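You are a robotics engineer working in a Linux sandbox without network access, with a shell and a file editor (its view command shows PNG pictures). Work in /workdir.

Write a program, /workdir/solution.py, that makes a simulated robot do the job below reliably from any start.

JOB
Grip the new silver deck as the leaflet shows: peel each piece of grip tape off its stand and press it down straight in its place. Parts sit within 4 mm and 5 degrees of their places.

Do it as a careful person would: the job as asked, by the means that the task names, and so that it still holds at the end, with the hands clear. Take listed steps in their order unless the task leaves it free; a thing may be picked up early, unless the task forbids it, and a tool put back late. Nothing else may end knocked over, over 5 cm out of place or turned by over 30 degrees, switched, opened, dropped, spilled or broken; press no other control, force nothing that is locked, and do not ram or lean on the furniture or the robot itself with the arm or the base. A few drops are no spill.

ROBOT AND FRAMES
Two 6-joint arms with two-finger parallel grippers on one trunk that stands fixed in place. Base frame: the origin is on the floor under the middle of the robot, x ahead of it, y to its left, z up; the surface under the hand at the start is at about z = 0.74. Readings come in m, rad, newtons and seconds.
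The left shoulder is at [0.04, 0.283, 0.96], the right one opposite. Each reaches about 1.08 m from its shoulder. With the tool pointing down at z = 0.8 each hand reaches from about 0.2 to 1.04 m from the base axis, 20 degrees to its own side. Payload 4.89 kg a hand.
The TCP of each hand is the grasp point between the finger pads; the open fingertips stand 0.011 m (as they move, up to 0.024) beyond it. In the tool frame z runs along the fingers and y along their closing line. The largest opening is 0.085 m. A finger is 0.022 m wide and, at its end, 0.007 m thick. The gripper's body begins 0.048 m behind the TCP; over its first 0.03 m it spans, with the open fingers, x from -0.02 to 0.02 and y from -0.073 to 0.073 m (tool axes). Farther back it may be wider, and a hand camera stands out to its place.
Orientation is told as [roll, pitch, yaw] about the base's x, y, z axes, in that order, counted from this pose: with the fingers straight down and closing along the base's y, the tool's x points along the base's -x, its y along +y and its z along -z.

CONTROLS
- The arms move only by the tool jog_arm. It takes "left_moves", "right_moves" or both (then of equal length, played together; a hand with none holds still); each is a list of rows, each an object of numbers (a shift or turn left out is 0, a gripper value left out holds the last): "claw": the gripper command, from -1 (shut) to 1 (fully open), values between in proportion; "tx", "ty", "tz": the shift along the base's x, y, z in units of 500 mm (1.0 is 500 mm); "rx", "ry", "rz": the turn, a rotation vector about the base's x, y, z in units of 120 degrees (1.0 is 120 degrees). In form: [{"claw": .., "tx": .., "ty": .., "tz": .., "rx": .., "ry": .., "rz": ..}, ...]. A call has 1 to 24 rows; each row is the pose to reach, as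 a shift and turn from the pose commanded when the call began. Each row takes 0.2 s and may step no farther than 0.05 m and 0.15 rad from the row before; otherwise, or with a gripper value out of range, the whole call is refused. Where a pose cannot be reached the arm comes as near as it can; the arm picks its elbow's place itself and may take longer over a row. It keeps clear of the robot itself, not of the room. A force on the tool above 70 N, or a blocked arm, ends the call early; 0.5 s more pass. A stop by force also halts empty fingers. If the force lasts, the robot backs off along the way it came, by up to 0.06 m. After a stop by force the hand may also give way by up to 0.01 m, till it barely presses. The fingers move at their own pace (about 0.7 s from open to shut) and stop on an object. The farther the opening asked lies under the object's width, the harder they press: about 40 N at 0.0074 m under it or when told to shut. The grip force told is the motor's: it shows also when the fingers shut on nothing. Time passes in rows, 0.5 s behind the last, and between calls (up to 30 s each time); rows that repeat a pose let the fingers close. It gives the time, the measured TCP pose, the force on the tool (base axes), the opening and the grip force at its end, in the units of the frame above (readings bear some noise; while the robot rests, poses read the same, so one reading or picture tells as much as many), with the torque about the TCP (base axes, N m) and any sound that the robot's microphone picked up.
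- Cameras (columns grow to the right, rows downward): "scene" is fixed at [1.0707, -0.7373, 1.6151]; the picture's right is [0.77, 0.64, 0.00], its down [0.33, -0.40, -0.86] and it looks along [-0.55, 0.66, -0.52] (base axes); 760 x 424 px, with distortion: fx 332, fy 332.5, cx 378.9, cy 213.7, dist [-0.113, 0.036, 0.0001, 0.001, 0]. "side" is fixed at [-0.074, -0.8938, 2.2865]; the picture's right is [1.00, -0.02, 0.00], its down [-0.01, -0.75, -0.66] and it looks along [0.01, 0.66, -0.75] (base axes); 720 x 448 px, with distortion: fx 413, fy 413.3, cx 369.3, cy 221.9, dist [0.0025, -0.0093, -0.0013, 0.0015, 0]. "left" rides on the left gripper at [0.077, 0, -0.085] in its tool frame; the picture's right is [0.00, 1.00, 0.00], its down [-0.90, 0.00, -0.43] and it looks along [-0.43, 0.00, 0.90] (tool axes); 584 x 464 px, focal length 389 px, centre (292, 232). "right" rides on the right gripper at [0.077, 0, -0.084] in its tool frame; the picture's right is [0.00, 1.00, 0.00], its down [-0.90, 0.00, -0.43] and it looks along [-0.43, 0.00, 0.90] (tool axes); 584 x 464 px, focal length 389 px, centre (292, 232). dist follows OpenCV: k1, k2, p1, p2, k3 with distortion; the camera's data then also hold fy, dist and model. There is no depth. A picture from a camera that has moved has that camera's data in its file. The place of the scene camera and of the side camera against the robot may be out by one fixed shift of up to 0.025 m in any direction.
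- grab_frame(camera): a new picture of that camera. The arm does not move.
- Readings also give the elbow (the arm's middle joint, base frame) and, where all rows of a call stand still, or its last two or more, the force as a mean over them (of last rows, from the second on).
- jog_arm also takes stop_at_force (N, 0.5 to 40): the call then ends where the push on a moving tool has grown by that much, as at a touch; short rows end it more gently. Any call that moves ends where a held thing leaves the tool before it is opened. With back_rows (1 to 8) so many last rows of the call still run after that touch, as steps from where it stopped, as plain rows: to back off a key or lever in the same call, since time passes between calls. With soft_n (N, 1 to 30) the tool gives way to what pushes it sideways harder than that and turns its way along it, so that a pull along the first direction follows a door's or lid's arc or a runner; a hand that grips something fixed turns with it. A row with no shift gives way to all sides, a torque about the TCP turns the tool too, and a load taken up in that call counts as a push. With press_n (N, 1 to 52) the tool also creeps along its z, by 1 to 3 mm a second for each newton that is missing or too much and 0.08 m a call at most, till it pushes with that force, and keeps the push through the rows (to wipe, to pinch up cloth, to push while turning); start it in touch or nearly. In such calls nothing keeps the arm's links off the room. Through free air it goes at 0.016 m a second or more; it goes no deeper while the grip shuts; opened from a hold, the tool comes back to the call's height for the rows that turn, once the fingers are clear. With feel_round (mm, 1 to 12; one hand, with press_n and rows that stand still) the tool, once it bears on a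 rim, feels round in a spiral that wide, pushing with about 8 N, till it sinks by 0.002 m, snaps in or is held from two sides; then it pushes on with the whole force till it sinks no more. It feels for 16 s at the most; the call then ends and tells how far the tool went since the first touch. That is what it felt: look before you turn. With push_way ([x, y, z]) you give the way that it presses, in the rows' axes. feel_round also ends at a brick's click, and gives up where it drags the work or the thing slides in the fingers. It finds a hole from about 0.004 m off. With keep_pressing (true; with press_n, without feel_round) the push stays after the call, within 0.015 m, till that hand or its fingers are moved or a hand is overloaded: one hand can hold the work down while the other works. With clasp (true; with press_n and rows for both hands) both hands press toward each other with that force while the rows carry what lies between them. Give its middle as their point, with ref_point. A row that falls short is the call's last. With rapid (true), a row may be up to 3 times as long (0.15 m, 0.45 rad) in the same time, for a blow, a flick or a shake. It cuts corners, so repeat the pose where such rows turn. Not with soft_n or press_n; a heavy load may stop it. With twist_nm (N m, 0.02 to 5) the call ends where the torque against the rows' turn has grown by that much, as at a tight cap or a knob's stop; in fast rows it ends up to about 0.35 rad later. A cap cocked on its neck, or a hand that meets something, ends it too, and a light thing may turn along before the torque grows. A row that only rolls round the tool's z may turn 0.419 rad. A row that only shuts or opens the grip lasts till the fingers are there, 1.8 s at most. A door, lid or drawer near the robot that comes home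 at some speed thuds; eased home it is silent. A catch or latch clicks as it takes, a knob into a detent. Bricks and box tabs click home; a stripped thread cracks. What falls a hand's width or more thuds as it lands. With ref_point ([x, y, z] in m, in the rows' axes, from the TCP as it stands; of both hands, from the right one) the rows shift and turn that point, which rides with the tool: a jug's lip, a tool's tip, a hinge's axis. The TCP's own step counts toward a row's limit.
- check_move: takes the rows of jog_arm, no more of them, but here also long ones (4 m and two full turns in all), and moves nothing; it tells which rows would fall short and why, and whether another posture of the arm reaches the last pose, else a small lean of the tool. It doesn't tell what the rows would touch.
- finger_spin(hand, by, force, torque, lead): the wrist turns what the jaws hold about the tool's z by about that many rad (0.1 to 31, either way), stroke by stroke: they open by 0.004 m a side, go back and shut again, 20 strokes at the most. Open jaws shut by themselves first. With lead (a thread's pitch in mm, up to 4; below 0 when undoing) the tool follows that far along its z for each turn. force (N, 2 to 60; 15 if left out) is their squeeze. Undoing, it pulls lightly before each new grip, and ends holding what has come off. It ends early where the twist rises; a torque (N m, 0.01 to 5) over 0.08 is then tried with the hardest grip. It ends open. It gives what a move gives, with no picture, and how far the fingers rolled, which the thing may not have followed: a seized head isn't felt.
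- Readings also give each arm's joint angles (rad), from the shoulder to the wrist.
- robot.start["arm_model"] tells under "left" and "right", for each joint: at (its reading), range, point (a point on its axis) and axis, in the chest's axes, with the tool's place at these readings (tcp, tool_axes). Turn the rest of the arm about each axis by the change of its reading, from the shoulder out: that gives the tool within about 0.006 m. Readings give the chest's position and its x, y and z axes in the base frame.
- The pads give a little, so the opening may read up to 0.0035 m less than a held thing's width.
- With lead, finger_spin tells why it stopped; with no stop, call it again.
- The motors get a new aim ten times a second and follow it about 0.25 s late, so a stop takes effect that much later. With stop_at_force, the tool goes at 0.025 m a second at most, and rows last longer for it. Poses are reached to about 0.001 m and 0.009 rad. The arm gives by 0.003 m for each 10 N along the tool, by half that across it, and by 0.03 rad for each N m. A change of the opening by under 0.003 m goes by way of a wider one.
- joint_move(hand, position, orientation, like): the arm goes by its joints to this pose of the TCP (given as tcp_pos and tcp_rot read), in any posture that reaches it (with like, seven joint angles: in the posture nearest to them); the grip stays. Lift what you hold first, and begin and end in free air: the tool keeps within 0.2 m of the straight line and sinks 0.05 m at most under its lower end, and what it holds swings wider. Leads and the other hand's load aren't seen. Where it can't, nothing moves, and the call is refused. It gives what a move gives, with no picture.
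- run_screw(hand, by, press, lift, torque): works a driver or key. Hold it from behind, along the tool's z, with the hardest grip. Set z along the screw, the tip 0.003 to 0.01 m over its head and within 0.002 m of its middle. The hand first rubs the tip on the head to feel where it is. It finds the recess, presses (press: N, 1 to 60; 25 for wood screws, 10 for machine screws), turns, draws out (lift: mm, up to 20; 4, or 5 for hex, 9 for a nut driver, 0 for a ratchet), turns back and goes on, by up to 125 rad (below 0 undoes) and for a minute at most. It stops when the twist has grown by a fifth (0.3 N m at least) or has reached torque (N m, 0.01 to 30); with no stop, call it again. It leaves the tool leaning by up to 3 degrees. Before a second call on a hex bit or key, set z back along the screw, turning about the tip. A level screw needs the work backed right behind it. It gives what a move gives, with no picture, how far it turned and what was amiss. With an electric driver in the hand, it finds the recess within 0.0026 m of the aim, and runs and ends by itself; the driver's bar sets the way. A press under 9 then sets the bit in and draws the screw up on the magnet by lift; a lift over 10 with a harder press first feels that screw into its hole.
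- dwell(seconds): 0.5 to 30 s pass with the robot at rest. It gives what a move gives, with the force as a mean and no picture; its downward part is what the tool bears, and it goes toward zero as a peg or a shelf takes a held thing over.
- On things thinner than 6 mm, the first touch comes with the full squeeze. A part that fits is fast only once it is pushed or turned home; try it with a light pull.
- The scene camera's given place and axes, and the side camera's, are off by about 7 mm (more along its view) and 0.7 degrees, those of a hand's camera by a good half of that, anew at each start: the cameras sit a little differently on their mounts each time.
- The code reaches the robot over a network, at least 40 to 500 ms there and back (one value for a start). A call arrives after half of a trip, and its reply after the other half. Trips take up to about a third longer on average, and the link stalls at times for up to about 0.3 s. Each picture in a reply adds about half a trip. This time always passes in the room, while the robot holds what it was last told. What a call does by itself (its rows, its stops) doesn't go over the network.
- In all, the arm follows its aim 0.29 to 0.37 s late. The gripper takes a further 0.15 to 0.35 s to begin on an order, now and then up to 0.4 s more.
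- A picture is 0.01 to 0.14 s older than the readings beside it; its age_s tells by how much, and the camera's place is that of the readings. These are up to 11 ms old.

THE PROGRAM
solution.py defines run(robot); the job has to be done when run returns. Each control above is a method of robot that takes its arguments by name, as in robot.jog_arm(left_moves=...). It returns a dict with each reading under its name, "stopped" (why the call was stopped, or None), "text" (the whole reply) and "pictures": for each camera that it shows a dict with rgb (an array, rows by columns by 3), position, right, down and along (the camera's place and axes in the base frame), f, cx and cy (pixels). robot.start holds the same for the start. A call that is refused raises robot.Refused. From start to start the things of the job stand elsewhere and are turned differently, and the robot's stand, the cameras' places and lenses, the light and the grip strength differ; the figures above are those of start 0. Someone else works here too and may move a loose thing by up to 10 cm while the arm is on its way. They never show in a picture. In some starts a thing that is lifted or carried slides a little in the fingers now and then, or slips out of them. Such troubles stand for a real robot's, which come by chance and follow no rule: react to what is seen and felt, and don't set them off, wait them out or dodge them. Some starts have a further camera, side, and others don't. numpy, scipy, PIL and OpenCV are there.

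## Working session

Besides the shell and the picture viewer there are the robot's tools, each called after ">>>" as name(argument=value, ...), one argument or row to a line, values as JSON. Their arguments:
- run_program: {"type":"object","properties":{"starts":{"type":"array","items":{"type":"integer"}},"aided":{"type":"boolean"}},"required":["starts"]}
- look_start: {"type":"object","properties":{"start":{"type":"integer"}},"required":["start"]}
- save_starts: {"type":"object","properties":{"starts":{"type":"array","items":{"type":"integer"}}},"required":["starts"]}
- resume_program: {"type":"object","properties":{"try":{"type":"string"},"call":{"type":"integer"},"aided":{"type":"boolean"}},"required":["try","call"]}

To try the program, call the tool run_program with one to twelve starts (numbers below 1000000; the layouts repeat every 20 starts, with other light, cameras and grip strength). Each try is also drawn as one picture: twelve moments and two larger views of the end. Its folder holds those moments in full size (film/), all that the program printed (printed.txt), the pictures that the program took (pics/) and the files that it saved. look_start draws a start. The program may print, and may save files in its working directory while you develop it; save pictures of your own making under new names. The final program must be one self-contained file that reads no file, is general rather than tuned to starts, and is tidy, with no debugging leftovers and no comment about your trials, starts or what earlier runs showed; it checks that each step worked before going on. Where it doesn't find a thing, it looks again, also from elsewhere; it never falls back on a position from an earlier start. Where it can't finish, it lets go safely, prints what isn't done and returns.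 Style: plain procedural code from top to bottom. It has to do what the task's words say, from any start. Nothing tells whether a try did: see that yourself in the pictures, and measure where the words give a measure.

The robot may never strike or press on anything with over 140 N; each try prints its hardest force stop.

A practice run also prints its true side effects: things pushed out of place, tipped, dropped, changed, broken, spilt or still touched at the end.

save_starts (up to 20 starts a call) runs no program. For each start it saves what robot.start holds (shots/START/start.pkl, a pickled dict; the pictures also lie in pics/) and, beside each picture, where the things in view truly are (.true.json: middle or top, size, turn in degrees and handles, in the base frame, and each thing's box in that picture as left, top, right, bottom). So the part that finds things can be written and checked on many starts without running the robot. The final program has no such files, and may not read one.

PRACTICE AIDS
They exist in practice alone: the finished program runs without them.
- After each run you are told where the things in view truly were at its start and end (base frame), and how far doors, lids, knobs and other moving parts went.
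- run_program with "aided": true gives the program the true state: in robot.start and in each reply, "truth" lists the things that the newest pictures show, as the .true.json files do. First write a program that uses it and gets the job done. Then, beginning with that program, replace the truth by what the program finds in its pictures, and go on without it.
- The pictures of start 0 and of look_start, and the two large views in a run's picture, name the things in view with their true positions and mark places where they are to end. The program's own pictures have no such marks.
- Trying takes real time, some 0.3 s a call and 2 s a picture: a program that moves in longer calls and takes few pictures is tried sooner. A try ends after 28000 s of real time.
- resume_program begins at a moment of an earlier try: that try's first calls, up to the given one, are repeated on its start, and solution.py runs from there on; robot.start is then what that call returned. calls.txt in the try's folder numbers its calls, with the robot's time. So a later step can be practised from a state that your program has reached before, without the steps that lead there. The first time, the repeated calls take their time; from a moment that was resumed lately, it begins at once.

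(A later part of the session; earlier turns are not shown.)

>>> run_program(
  starts=[131,140,143,145,147,149,150,154,155,156,157,158],
)

```text
start 131: the program ran to its end; ended at 832 s after 356 calls; force stops 0; side effects: none; picture: runs/033_start131/film.png
truly, at the start (base frame, m): black grip tape strip middle [0.572, 0.267, 0.812], turned -90.0 degrees; black grip tape strip middle [0.57, 0.172, 0.812], turned -90.0 degrees; blue grip tape heel piece middle [0.571, -0.212, 0.811], turned -90.0 degrees; black grip tape chevron middle [0.571, 0.072, 0.811], turned -90.0 degrees; blue grip tape chevron middle [0.571, -0.398, 0.811], turned -90.0 degrees; red grip tape chevron middle [0.571, -0.116, 0.811], turned -90.0 degrees; blue grip tape chevron middle [0.571, -0.492, 0.811], turned -90.0 degrees; black grip tape chevron middle [0.571, -0.304, 0.811], turned -90.0 degrees; blue grip tape toe piece middle [0.571, -0.021, 0.811], turned -90.0 degrees; grip tape kit board middle [0.666, -0.12, 0.776], turned -90.0 degrees; new silver scooter deck middle [0.751, -0.141, 0.856], turned -90.0 degrees
truly, at the end (base frame, m): black grip tape strip middle [0.719, 0.133, 0.78], turned -89.0 degrees; black grip tape strip middle [0.783, 0.133, 0.78], turned -90.0 degrees; blue grip tape heel piece middle [0.752, 0.055, 0.78], turned -90.0 degrees; black grip tape chevron middle [0.752, 0.007, 0.78], turned -90.0 degrees; blue grip tape chevron middle [0.753, -0.043, 0.78], turned -90.0 degrees; red grip tape chevron middle [0.75, -0.094, 0.78], turned -90.0 degrees; blue grip tape chevron middle [0.752, -0.144, 0.78], turned -90.0 degrees; black grip tape chevron middle [0.75, -0.195, 0.78], turned -90.0 degrees; blue grip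 tape toe piece middle [0.752, -0.245, 0.78], turned -90.0 degrees; white axle bolt pack middle [0.646, 0.55, 0.751], turned -86.0 degrees
All nine pieces are pressed down in their places.

start 140: the program ran to its end; ended at 858 s after 341 calls; force stops 0; side effects: none; picture: runs/033_start140/film.png
truly, at the start (base frame, m): black grip tape strip middle [0.572, 0.367, 0.812], turned -90.0 degrees; black grip tape strip middle [0.57, 0.272, 0.812], turned -90.0 degrees; blue grip tape heel piece middle [0.571, -0.112, 0.811], turned -90.0 degrees; black grip tape chevron middle [0.571, 0.172, 0.811], turned -90.0 degrees; blue grip tape chevron middle [0.571, -0.298, 0.811], turned -90.0 degrees; red grip tape chevron middle [0.571, -0.016, 0.811], turned -90.0 degrees; blue grip tape chevron middle [0.571, -0.392, 0.811], turned -90.0 degrees; black grip tape chevron middle [0.571, -0.204, 0.811], turned -90.0 degrees; blue grip tape toe piece middle [0.571, 0.079, 0.811], turned -90.0 degrees; new silver scooter deck middle [0.751, -0.041, 0.856], turned -90.0 degrees; grip tape kit board middle [0.666, -0.02, 0.776], turned -90.0 degrees
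truly, at the end (base frame, m): black grip tape strip middle [0.72, 0.233, 0.78], turned -90.0 degrees; black grip tape strip middle [0.784, 0.233, 0.78], turned -90.0 degrees; blue grip tape heel piece middle [0.75, 0.156, 0.78], turned -90.0 degrees; black grip tape chevron middle [0.751, 0.109, 0.78], turned -90.0 degrees; blue grip tape chevron middle [0.749, 0.06, 0.78], turned -90.0 degrees; red grip tape chevron middle [0.752, 0.007, 0.78], turned -90.0 degrees; blue grip tape chevron middle [0.75, -0.042, 0.78], turned -90.0 degrees; black grip tape chevron middle [0.751, -0.094, 0.78], turned -90.0 degrees; blue grip tape toe piece middle [0.751, -0.144, 0.78], turned -90.0 degrees; white axle bolt pack middle [0.646, 0.65, 0.751], turned -86.0 degrees
All nine pieces are pressed down in their places.

start 143: the program ran to its end; ended at 776 s after 331 calls; force stops 0; side effects: none; picture: runs/033_start143/film.png
truly, at the start (base frame, m): black grip tape strip middle [0.722, 0.467, 0.812], turned -90.0 degrees; black grip tape strip middle [0.72, 0.372, 0.812], turned -90.0 degrees; blue grip tape heel piece middle [0.721, -0.012, 0.811], turned -90.0 degrees; black grip tape chevron middle [0.721, 0.272, 0.811], turned -90.0 degrees; blue grip tape chevron middle [0.721, -0.198, 0.811], turned -90.0 degrees; red grip tape chevron middle [0.721, 0.084, 0.811], turned -90.0 degrees; blue grip tape chevron middle [0.721, -0.292, 0.811], turned -90.0 degrees; black grip tape chevron middle [0.721, -0.104, 0.811], turned -90.0 degrees; blue grip tape toe piece middle [0.721, 0.179, 0.811], turned -90.0 degrees; grip tape kit board middle [0.816, 0.08, 0.776], turned -90.0 degrees
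truly, at the end (base frame, m): black grip tape strip middle [0.87, 0.332, 0.78], turned -90.0 degrees; black grip tape strip middle [0.933, 0.332, 0.78], turned -90.0 degrees; blue grip tape heel piece middle [0.901, 0.255, 0.78], turned -90.0 degrees; black grip tape chevron middle [0.902, 0.207, 0.78], turned -90.0 degrees; blue grip tape chevron middle [0.901, 0.157, 0.78], turned -90.0 degrees; red grip tape chevron middle [0.901, 0.106, 0.78], turned -90.0 degrees; blue grip tape chevron middle [0.902, 0.056, 0.78], turned -90.0 degrees; black grip tape chevron middle [0.903, 0.005, 0.78], turned -90.0 degrees; blue grip tape toe piece middle [0.9, -0.044, 0.78], turned -90.0 degrees
All nine pieces are pressed down in their places.

start 145: the program ran to its end; ended at 845 s after 348 calls; force stops 0; side effects: none; picture: runs/033_start145/film.png
truly, at the start (base frame, m): black grip tape strip middle [0.622, 0.417, 0.812], turned -90.0 degrees; black grip tape strip middle [0.62, 0.322, 0.812], turned -90.0 degrees; blue grip tape heel piece middle [0.621, -0.062, 0.811], turned -90.0 degrees; black grip tape chevron middle [0.621, 0.222, 0.811], turned -90.0 degrees; blue grip tape chevron middle [0.621, -0.248, 0.811], turned -90.0 degrees; red grip tape chevron middle [0.621, 0.034, 0.811], turned -90.0 degrees; blue grip tape chevron middle [0.621, -0.342, 0.811], turned -90.0 degrees; black grip tape chevron middle [0.621, -0.154, 0.811], turned -90.0 degrees; blue grip tape toe piece middle [0.621, 0.129, 0.811], turned -90.0 degrees; grip tape kit board middle [0.716, 0.03, 0.776], turned -90.0 degrees; new silver scooter deck middle [0.801, 0.009, 0.856], turned -90.0 degrees
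truly, at the end (base frame, m): black grip tape strip middle [0.771, 0.285, 0.78], turned -90.0 degrees; black grip tape strip middle [0.834, 0.284, 0.78], turned -90.0 degrees; blue grip tape heel piece middle [0.803, 0.206, 0.78], turned -90.0 degrees; black grip tape chevron middle [0.801, 0.158, 0.78], turned -90.0 degrees; blue grip tape chevron middle [0.801, 0.107, 0.78], turned -90.0 degrees; red grip tape chevron middle [0.801, 0.058, 0.78], turned -90.0 degrees; blue grip tape chevron middle [0.8, 0.007, 0.78], turned -90.0 degrees; black grip tape chevron middle [0.801, -0.042, 0.78], turned -90.0 degrees; blue grip tape toe piece middle [0.801, -0.093, 0.78], turned -90.0 degrees; white axle bolt pack middle [0.696, 0.7, 0.751], turned -86.0 degrees
All nine pieces are pressed down in their places.

start 147: the program ran to its end; ended at 1025 s after 375 calls; force stops 0; side effects: none; picture: runs/033_start147/film.png
truly, at the start (base frame, m): black grip tape strip middle [0.622, 0.367, 0.812], turned -90.0 degrees; black grip tape strip middle [0.62, 0.272, 0.812], turned -90.0 degrees; blue grip tape heel piece middle [0.621, -0.112, 0.811], turned -90.0 degrees; black grip tape chevron middle [0.621, 0.173, 0.811], turned -90.0 degrees; blue grip tape chevron middle [0.621, -0.297, 0.811], turned -90.0 degrees; red grip tape chevron middle [0.621, -0.015, 0.811], turned -90.0 degrees; blue grip tape chevron middle [0.621, -0.391, 0.811], turned -90.0 degrees; black grip tape chevron middle [0.621, -0.203, 0.811], turned -90.0 degrees; blue grip tape toe piece middle [0.621, 0.079, 0.811], turned -90.0 degrees; new silver scooter deck middle [0.801, -0.041, 0.856], turned -90.0 degrees; grip tape kit board middle [0.716,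 -0.02, 0.776], turned -90.0 degrees
truly, at the end (base frame, m): black grip tape strip middle [0.769, 0.234, 0.78], turned -90.0 degrees; black grip tape strip middle [0.833, 0.234, 0.78], turned -90.0 degrees; blue grip tape heel piece middle [0.801, 0.156, 0.78], turned -90.0 degrees; black grip tape chevron middle [0.802, 0.108, 0.78], turned -91.0 degrees; blue grip tape chevron middle [0.801, 0.06, 0.78], turned -90.0 degrees; red grip tape chevron middle [0.801, 0.006, 0.78], turned -90.0 degrees; blue grip tape chevron middle [0.802, -0.042, 0.78], turned -90.0 degrees; black grip tape chevron middle [0.801, -0.093, 0.78], turned -90.0 degrees; blue grip tape toe piece middle [0.801, -0.143, 0.78], turned -90.0 degrees; white axle bolt pack middle [0.696, 0.65, 0.751], turned -86.0 degrees
All nine pieces are pressed down in their places.

start 149: the program ran to its end; ended at 807 s after 347 calls; force stops 0; side effects: none; picture: runs/033_start149/film.png
truly, at the start (base frame, m): black grip tape strip middle [0.622, 0.367, 0.812], turned -90.0 degrees; black grip tape strip middle [0.62, 0.272, 0.812], turned -90.0 degrees; blue grip tape heel piece middle [0.621, -0.112, 0.811], turned -90.0 degrees; black grip tape chevron middle [0.621, 0.172, 0.811], turned -90.0 degrees; blue grip tape chevron middle [0.621, -0.298, 0.811], turned -90.0 degrees; red grip tape chevron middle [0.621, -0.016, 0.811], turned -90.0 degrees; blue grip tape chevron middle [0.621, -0.392, 0.811], turned -90.0 degrees; black grip tape chevron middle [0.621, -0.204, 0.811], turned -90.0 degrees; blue grip tape toe piece middle [0.621, 0.079, 0.811], turned -90.0 degrees; grip tape kit board middle [0.716, -0.02, 0.776], turned -90.0 degrees
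truly, at the end (base frame, m): black grip tape strip middle [0.769, 0.232, 0.78], turned -90.0 degrees; black grip tape strip middle [0.832, 0.233, 0.78], turned -90.0 degrees; blue grip tape heel piece middle [0.801, 0.155, 0.78], turned -90.0 degrees; black grip tape chevron middle [0.802, 0.108, 0.78], turned -90.0 degrees; blue grip tape chevron middle [0.802, 0.059, 0.78], turned -90.0 degrees; red grip tape chevron middle [0.801, 0.007, 0.78], turned -90.0 degrees; blue grip tape chevron middle [0.801, -0.044, 0.78], turned -90.0 degrees; black grip tape chevron middle [0.802, -0.095, 0.78], turned -90.0 degrees; blue grip tape toe piece middle [0.802, -0.144, 0.78], turned -90.0 degrees; white axle bolt pack middle [0.696, 0.65, 0.751], turned -86.0 degrees
All nine pieces are pressed down in their places.

start 150: the program ran to its end; ended at 802 s after 334 calls; force stops 0; side effects: none; picture: runs/033_start150/film.png
truly, at the start (base frame, m): black grip tape strip middle [0.672, 0.467, 0.812], turned -90.0 degrees; black grip tape strip middle [0.67, 0.372, 0.812], turned -90.0 degrees; blue grip tape heel piece middle [0.671, -0.012, 0.811], turned -90.0 degrees; black grip tape chevron middle [0.671, 0.272, 0.811], turned -90.0 degrees; blue grip tape chevron middle [0.671, -0.198, 0.811], turned -90.0 degrees; red grip tape chevron middle [0.671, 0.084, 0.811], turned -90.0 degrees; blue grip tape chevron middle [0.671, -0.292, 0.811], turned -90.0 degrees; black grip tape chevron middle [0.671, -0.104, 0.811], turned -90.0 degrees; blue grip tape toe piece middle [0.671, 0.179, 0.811], turned -90.0 degrees; grip tape kit board middle [0.766, 0.08, 0.776], turned -90.0 degrees; new silver scooter deck middle [0.851,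 0.059, 0.856], turned -90.0 degrees
truly, at the end (base frame, m): black grip tape strip middle [0.82, 0.333, 0.78], turned -90.0 degrees; black grip tape strip middle [0.884, 0.333, 0.78], turned -90.0 degrees; blue grip tape heel piece middle [0.851, 0.256, 0.78], turned -90.0 degrees; black grip tape chevron middle [0.851, 0.209, 0.78], turned -90.0 degrees; blue grip tape chevron middle [0.851, 0.158, 0.78], turned -90.0 degrees; red grip tape chevron middle [0.851, 0.107, 0.78], turned -90.0 degrees; blue grip tape chevron middle [0.851, 0.056, 0.78], turned -90.0 degrees; black grip tape chevron middle [0.851, 0.006, 0.78], turned -90.0 degrees; blue grip tape toe piece middle [0.85, -0.044, 0.78], turned -90.0 degrees
All nine pieces are pressed down in their places.

start 154: the program ran to its end; ended at 909 s after 356 calls; force stops 0; side effects: none; picture: runs/033_start154/film.png
truly, at the start (base frame, m): black grip tape strip middle [0.722, 0.417, 0.812], turned -90.0 degrees; black grip tape strip middle [0.72, 0.322, 0.812], turned -90.0 degrees; blue grip tape heel piece middle [0.721, -0.062, 0.811], turned -90.0 degrees; black grip tape chevron middle [0.721, 0.223, 0.811], turned -90.0 degrees; blue grip tape chevron middle [0.721, -0.247, 0.811], turned -90.0 degrees; red grip tape chevron middle [0.721, 0.035, 0.811], turned -90.0 degrees; blue grip tape chevron middle [0.721, -0.341, 0.811], turned -90.0 degrees; black grip tape chevron middle [0.721, -0.153, 0.811], turned -90.0 degrees; blue grip tape toe piece middle [0.721, 0.129, 0.811], turned -90.0 degrees; grip tape kit board middle [0.816, 0.03, 0.776], turned -90.0 degrees
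truly, at the end (base frame, m): black grip tape strip middle [0.869, 0.284, 0.78], turned -90.0 degrees; black grip tape strip middle [0.933, 0.285, 0.78], turned -90.0 degrees; blue grip tape heel piece middle [0.901, 0.206, 0.78], turned -90.0 degrees; black grip tape chevron middle [0.901, 0.16, 0.78], turned -90.0 degrees; blue grip tape chevron middle [0.9, 0.109, 0.78], turned -90.0 degrees; red grip tape chevron middle [0.902, 0.057, 0.78], turned -90.0 degrees; blue grip tape chevron middle [0.902, 0.008, 0.78], turned -90.0 degrees; black grip tape chevron middle [0.902, -0.041, 0.781], turned -90.0 degrees; blue grip tape toe piece middle [0.901, -0.093, 0.781], turned -90.0 degrees
All nine pieces are pressed down in their places.

start 155: the program ran to its end; ended at 873 s after 365 calls; force stops 0; side effects: none; picture: runs/033_start155/film.png
truly, at the start (base frame, m): black grip tape strip middle [0.572, 0.367, 0.812], turned -90.0 degrees; black grip tape strip middle [0.57, 0.272, 0.812], turned -90.0 degrees; blue grip tape heel piece middle [0.571, -0.112, 0.811], turned -90.0 degrees; black grip tape chevron middle [0.571, 0.173, 0.811], turned -90.0 degrees; blue grip tape chevron middle [0.571, -0.297, 0.811], turned -90.0 degrees; red grip tape chevron middle [0.571, -0.015, 0.811], turned -90.0 degrees; blue grip tape chevron middle [0.571, -0.391, 0.811], turned -90.0 degrees; black grip tape chevron middle [0.571, -0.203, 0.811], turned -90.0 degrees; blue grip tape toe piece middle [0.571, 0.079, 0.811], turned -90.0 degrees; grip tape kit board middle [0.666, -0.02, 0.776], turned -90.0 degrees; new silver scooter deck middle [0.751, -0.041, 0.856], turned -90.0 degrees; grease pot middle [0.826, -0.555,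 0.762], turned -100.0 degrees
truly, at the end (base frame, m): black grip tape strip middle [0.719, 0.234, 0.78], turned -90.0 degrees; black grip tape strip middle [0.783, 0.234, 0.78], turned -90.0 degrees; blue grip tape heel piece middle [0.75, 0.157, 0.78], turned -90.0 degrees; black grip tape chevron middle [0.752, 0.109, 0.78], turned -90.0 degrees; blue grip tape chevron middle [0.749, 0.058, 0.78], turned -90.0 degrees; red grip tape chevron middle [0.753, 0.007, 0.78], turned -90.0 degrees; blue grip tape chevron middle [0.749, -0.043, 0.78], turned -90.0 degrees; black grip tape chevron middle [0.75, -0.093, 0.78], turned -90.0 degrees; blue grip tape toe piece middle [0.751, -0.143, 0.78], turned -90.0 degrees; white axle bolt pack middle [0.646, 0.65, 0.751], turned -86.0 degrees
All nine pieces are pressed down in their places.

start 156: the program ran to its end; ended at 756 s after 323 calls; force stops 0; side effects: none; picture: runs/033_start156/film.png
truly, at the start (base frame, m): black grip tape strip middle [0.722, 0.417, 0.812], turned -90.0 degrees; black grip tape strip middle [0.72, 0.322, 0.812], turned -90.0 degrees; blue grip tape heel piece middle [0.721, -0.062, 0.811], turned -90.0 degrees; black grip tape chevron middle [0.721, 0.222, 0.811], turned -90.0 degrees; blue grip tape chevron middle [0.721, -0.248, 0.811], turned -90.0 degrees; red grip tape chevron middle [0.721, 0.034, 0.811], turned -90.0 degrees; blue grip tape chevron middle [0.721, -0.342, 0.811], turned -90.0 degrees; black grip tape chevron middle [0.721, -0.154, 0.811], turned -90.0 degrees; blue grip tape toe piece middle [0.721, 0.129, 0.811], turned -90.0 degrees; grip tape kit board middle [0.816, 0.03, 0.776], turned -90.0 degrees
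truly, at the end (base frame, m): black grip tape strip middle [0.87, 0.283, 0.78], turned -90.0 degrees; black grip tape strip middle [0.934, 0.283, 0.78], turned -91.0 degrees; blue grip tape heel piece middle [0.901, 0.205, 0.78], turned -90.0 degrees; black grip tape chevron middle [0.9, 0.159, 0.78], turned -90.0 degrees; blue grip tape chevron middle [0.901, 0.107, 0.781], turned -90.0 degrees; red grip tape chevron middle [0.901, 0.056, 0.78], turned -90.0 degrees; blue grip tape chevron middle [0.901, 0.006, 0.78], turned -90.0 degrees; black grip tape chevron middle [0.9, -0.044, 0.78], turned -90.0 degrees; blue grip tape toe piece middle [0.9, -0.094, 0.78], turned -90.0 degrees
All nine pieces are pressed down in their places.

start 157: the program ran to its end; ended at 1001 s after 352 calls; force stops 0; side effects: none; picture: runs/033_start157/film.png
truly, at the start (base frame, m): black grip tape strip middle [0.722, 0.267, 0.812], turned -90.0 degrees; black grip tape strip middle [0.72, 0.172, 0.812], turned -90.0 degrees; blue grip tape heel piece middle [0.721, -0.212, 0.811], turned -90.0 degrees; black grip tape chevron middle [0.721, 0.072, 0.811], turned -90.0 degrees; blue grip tape chevron middle [0.721, -0.398, 0.811], turned -90.0 degrees; red grip tape chevron middle [0.721, -0.116, 0.811], turned -90.0 degrees; blue grip tape chevron middle [0.721, -0.492, 0.811], turned -90.0 degrees; black grip tape chevron middle [0.721, -0.304, 0.811], turned -90.0 degrees; blue grip tape toe piece middle [0.721, -0.021, 0.811], turned -90.0 degrees
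truly, at the end (base frame, m): black grip tape strip middle [0.87, 0.132, 0.78], turned -90.0 degrees; black grip tape strip middle [0.934, 0.134, 0.78], turned -89.0 degrees; blue grip tape heel piece middle [0.902, 0.056, 0.78], turned -90.0 degrees; black grip tape chevron middle [0.902, 0.008, 0.78], turned -90.0 degrees; blue grip tape chevron middle [0.903, -0.042, 0.78], turned -90.0 degrees; red grip tape chevron middle [0.902, -0.093, 0.78], turned -90.0 degrees; blue grip tape chevron middle [0.902, -0.144, 0.78], turned -90.0 degrees; black grip tape chevron middle [0.901, -0.195, 0.78], turned -90.0 degrees; blue grip tape toe piece middle [0.902, -0.246, 0.78], turned -90.0 degrees; white axle bolt pack middle [0.796, 0.55, 0.751], turned -86.0 degrees
All nine pieces are pressed down in their places.

start 158: the program ran to its end; ended at 987 s after 368 calls; force stops 0; side effects: none; picture: runs/033_start158/film.png
truly, at the start (base frame, m): black grip tape strip middle [0.772, 0.367, 0.812], turned -90.0 degrees; black grip tape strip middle [0.77, 0.272, 0.812], turned -90.0 degrees; blue grip tape heel piece middle [0.771, -0.112, 0.811], turned -90.0 degrees; black grip tape chevron middle [0.771, 0.173, 0.811], turned -90.0 degrees; blue grip tape chevron middle [0.771, -0.297, 0.811], turned -90.0 degrees; red grip tape chevron middle [0.771, -0.015, 0.811], turned -90.0 degrees; blue grip tape chevron middle [0.771, -0.391, 0.811], turned -90.0 degrees; black grip tape chevron middle [0.771, -0.203, 0.811], turned -90.0 degrees; blue grip tape toe piece middle [0.771, 0.079, 0.811], turned -90.0 degrees; grip tape kit board middle [0.866, -0.02, 0.776], turned -90.0 degrees
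truly, at the end (base frame, m): black grip tape strip middle [0.92, 0.234, 0.78], turned -90.0 degrees; black grip tape strip middle [0.984, 0.232, 0.78], turned -89.0 degrees; blue grip tape heel piece middle [0.952, 0.156, 0.78], turned -89.0 degrees; black grip tape chevron middle [0.952, 0.108, 0.78], turned -90.0 degrees; blue grip tape chevron middle [0.952, 0.057, 0.78], turned -91.0 degrees; red grip tape chevron middle [0.95, 0.008, 0.78], turned -90.0 degrees; blue grip tape chevron middle [0.951, -0.042, 0.78], turned -90.0 degrees; black grip tape chevron middle [0.951, -0.093, 0.781], turned -90.0 degrees; blue grip tape toe piece middle [0.951, -0.145, 0.78], turned -90.0 degrees
All nine pieces are pressed down in their places.
```

```bash
cd /workdir && cmp solution.py dev/sol_final2.py && echo same && wc -l solution.py && python -m py_compile solution.py && echo compiled && ls runs | tail -15 && ls runs/033_start154 && grep -nE "open\(|DBG|truth|imwrite|pickle|np\.load|np\.save" solution.py
```

```text
same
792 solution.py
compiled
031_start119
032_start111
032_start118
033_start131
033_start140
033_start143
033_start145
033_start147
033_start149
033_start150
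033_start154
033_start155
033_start156
033_start157
033_start158
calls.txt
film
film.png
pics
printed.txt
solution.py
```

View /workdir/runs/033_start154/film.png

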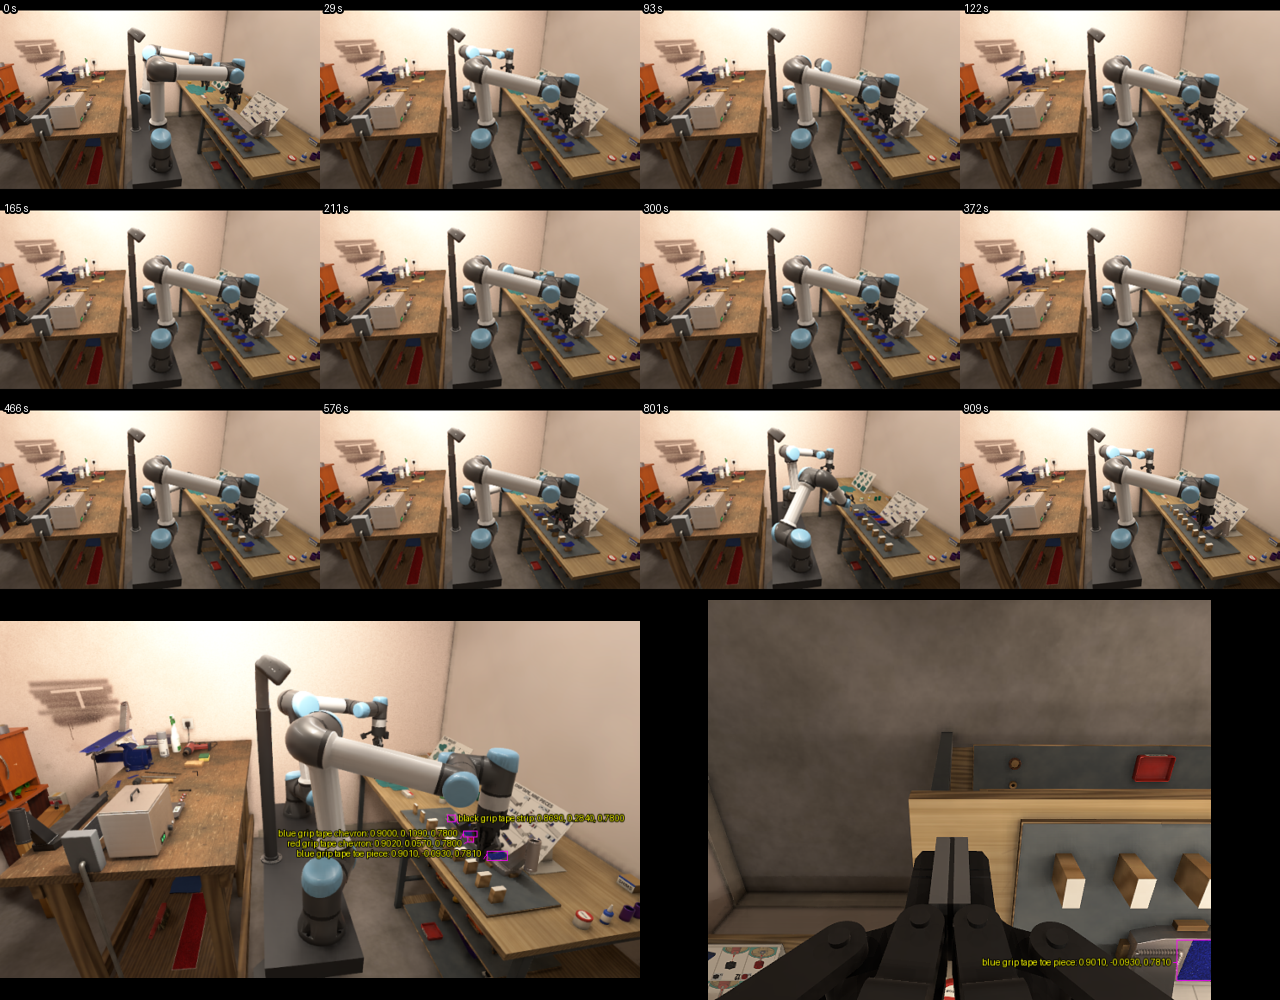

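```bash
cd /workdir && for d in runs/033_*; do cmp -s solution.py $d/solution.py && echo -n "$d same | " ; tail -n 1 $d/printed.txt; done
```

```text
runs/033_start131 same | All nine pieces are pressed down in their places.
runs/033_start140 same | All nine pieces are pressed down in their places.
runs/033_start143 same | All nine pieces are pressed down in their places.
runs/033_start145 same | All nine pieces are pressed down in their places.
runs/033_start147 same | All nine pieces are pressed down in their places.
runs/033_start149 same | All nine pieces are pressed down in their places.
runs/033_start150 same | All nine pieces are pressed down in their places.
runs/033_start154 same | All nine pieces are pressed down in their places.
runs/033_start155 same | All nine pieces are pressed down in their places.
runs/033_start156 same | All nine pieces are pressed down in their places.
runs/033_start157 same | All nine pieces are pressed down in their places.
runs/033_start158 same | All nine pieces are pressed down in their places.
```

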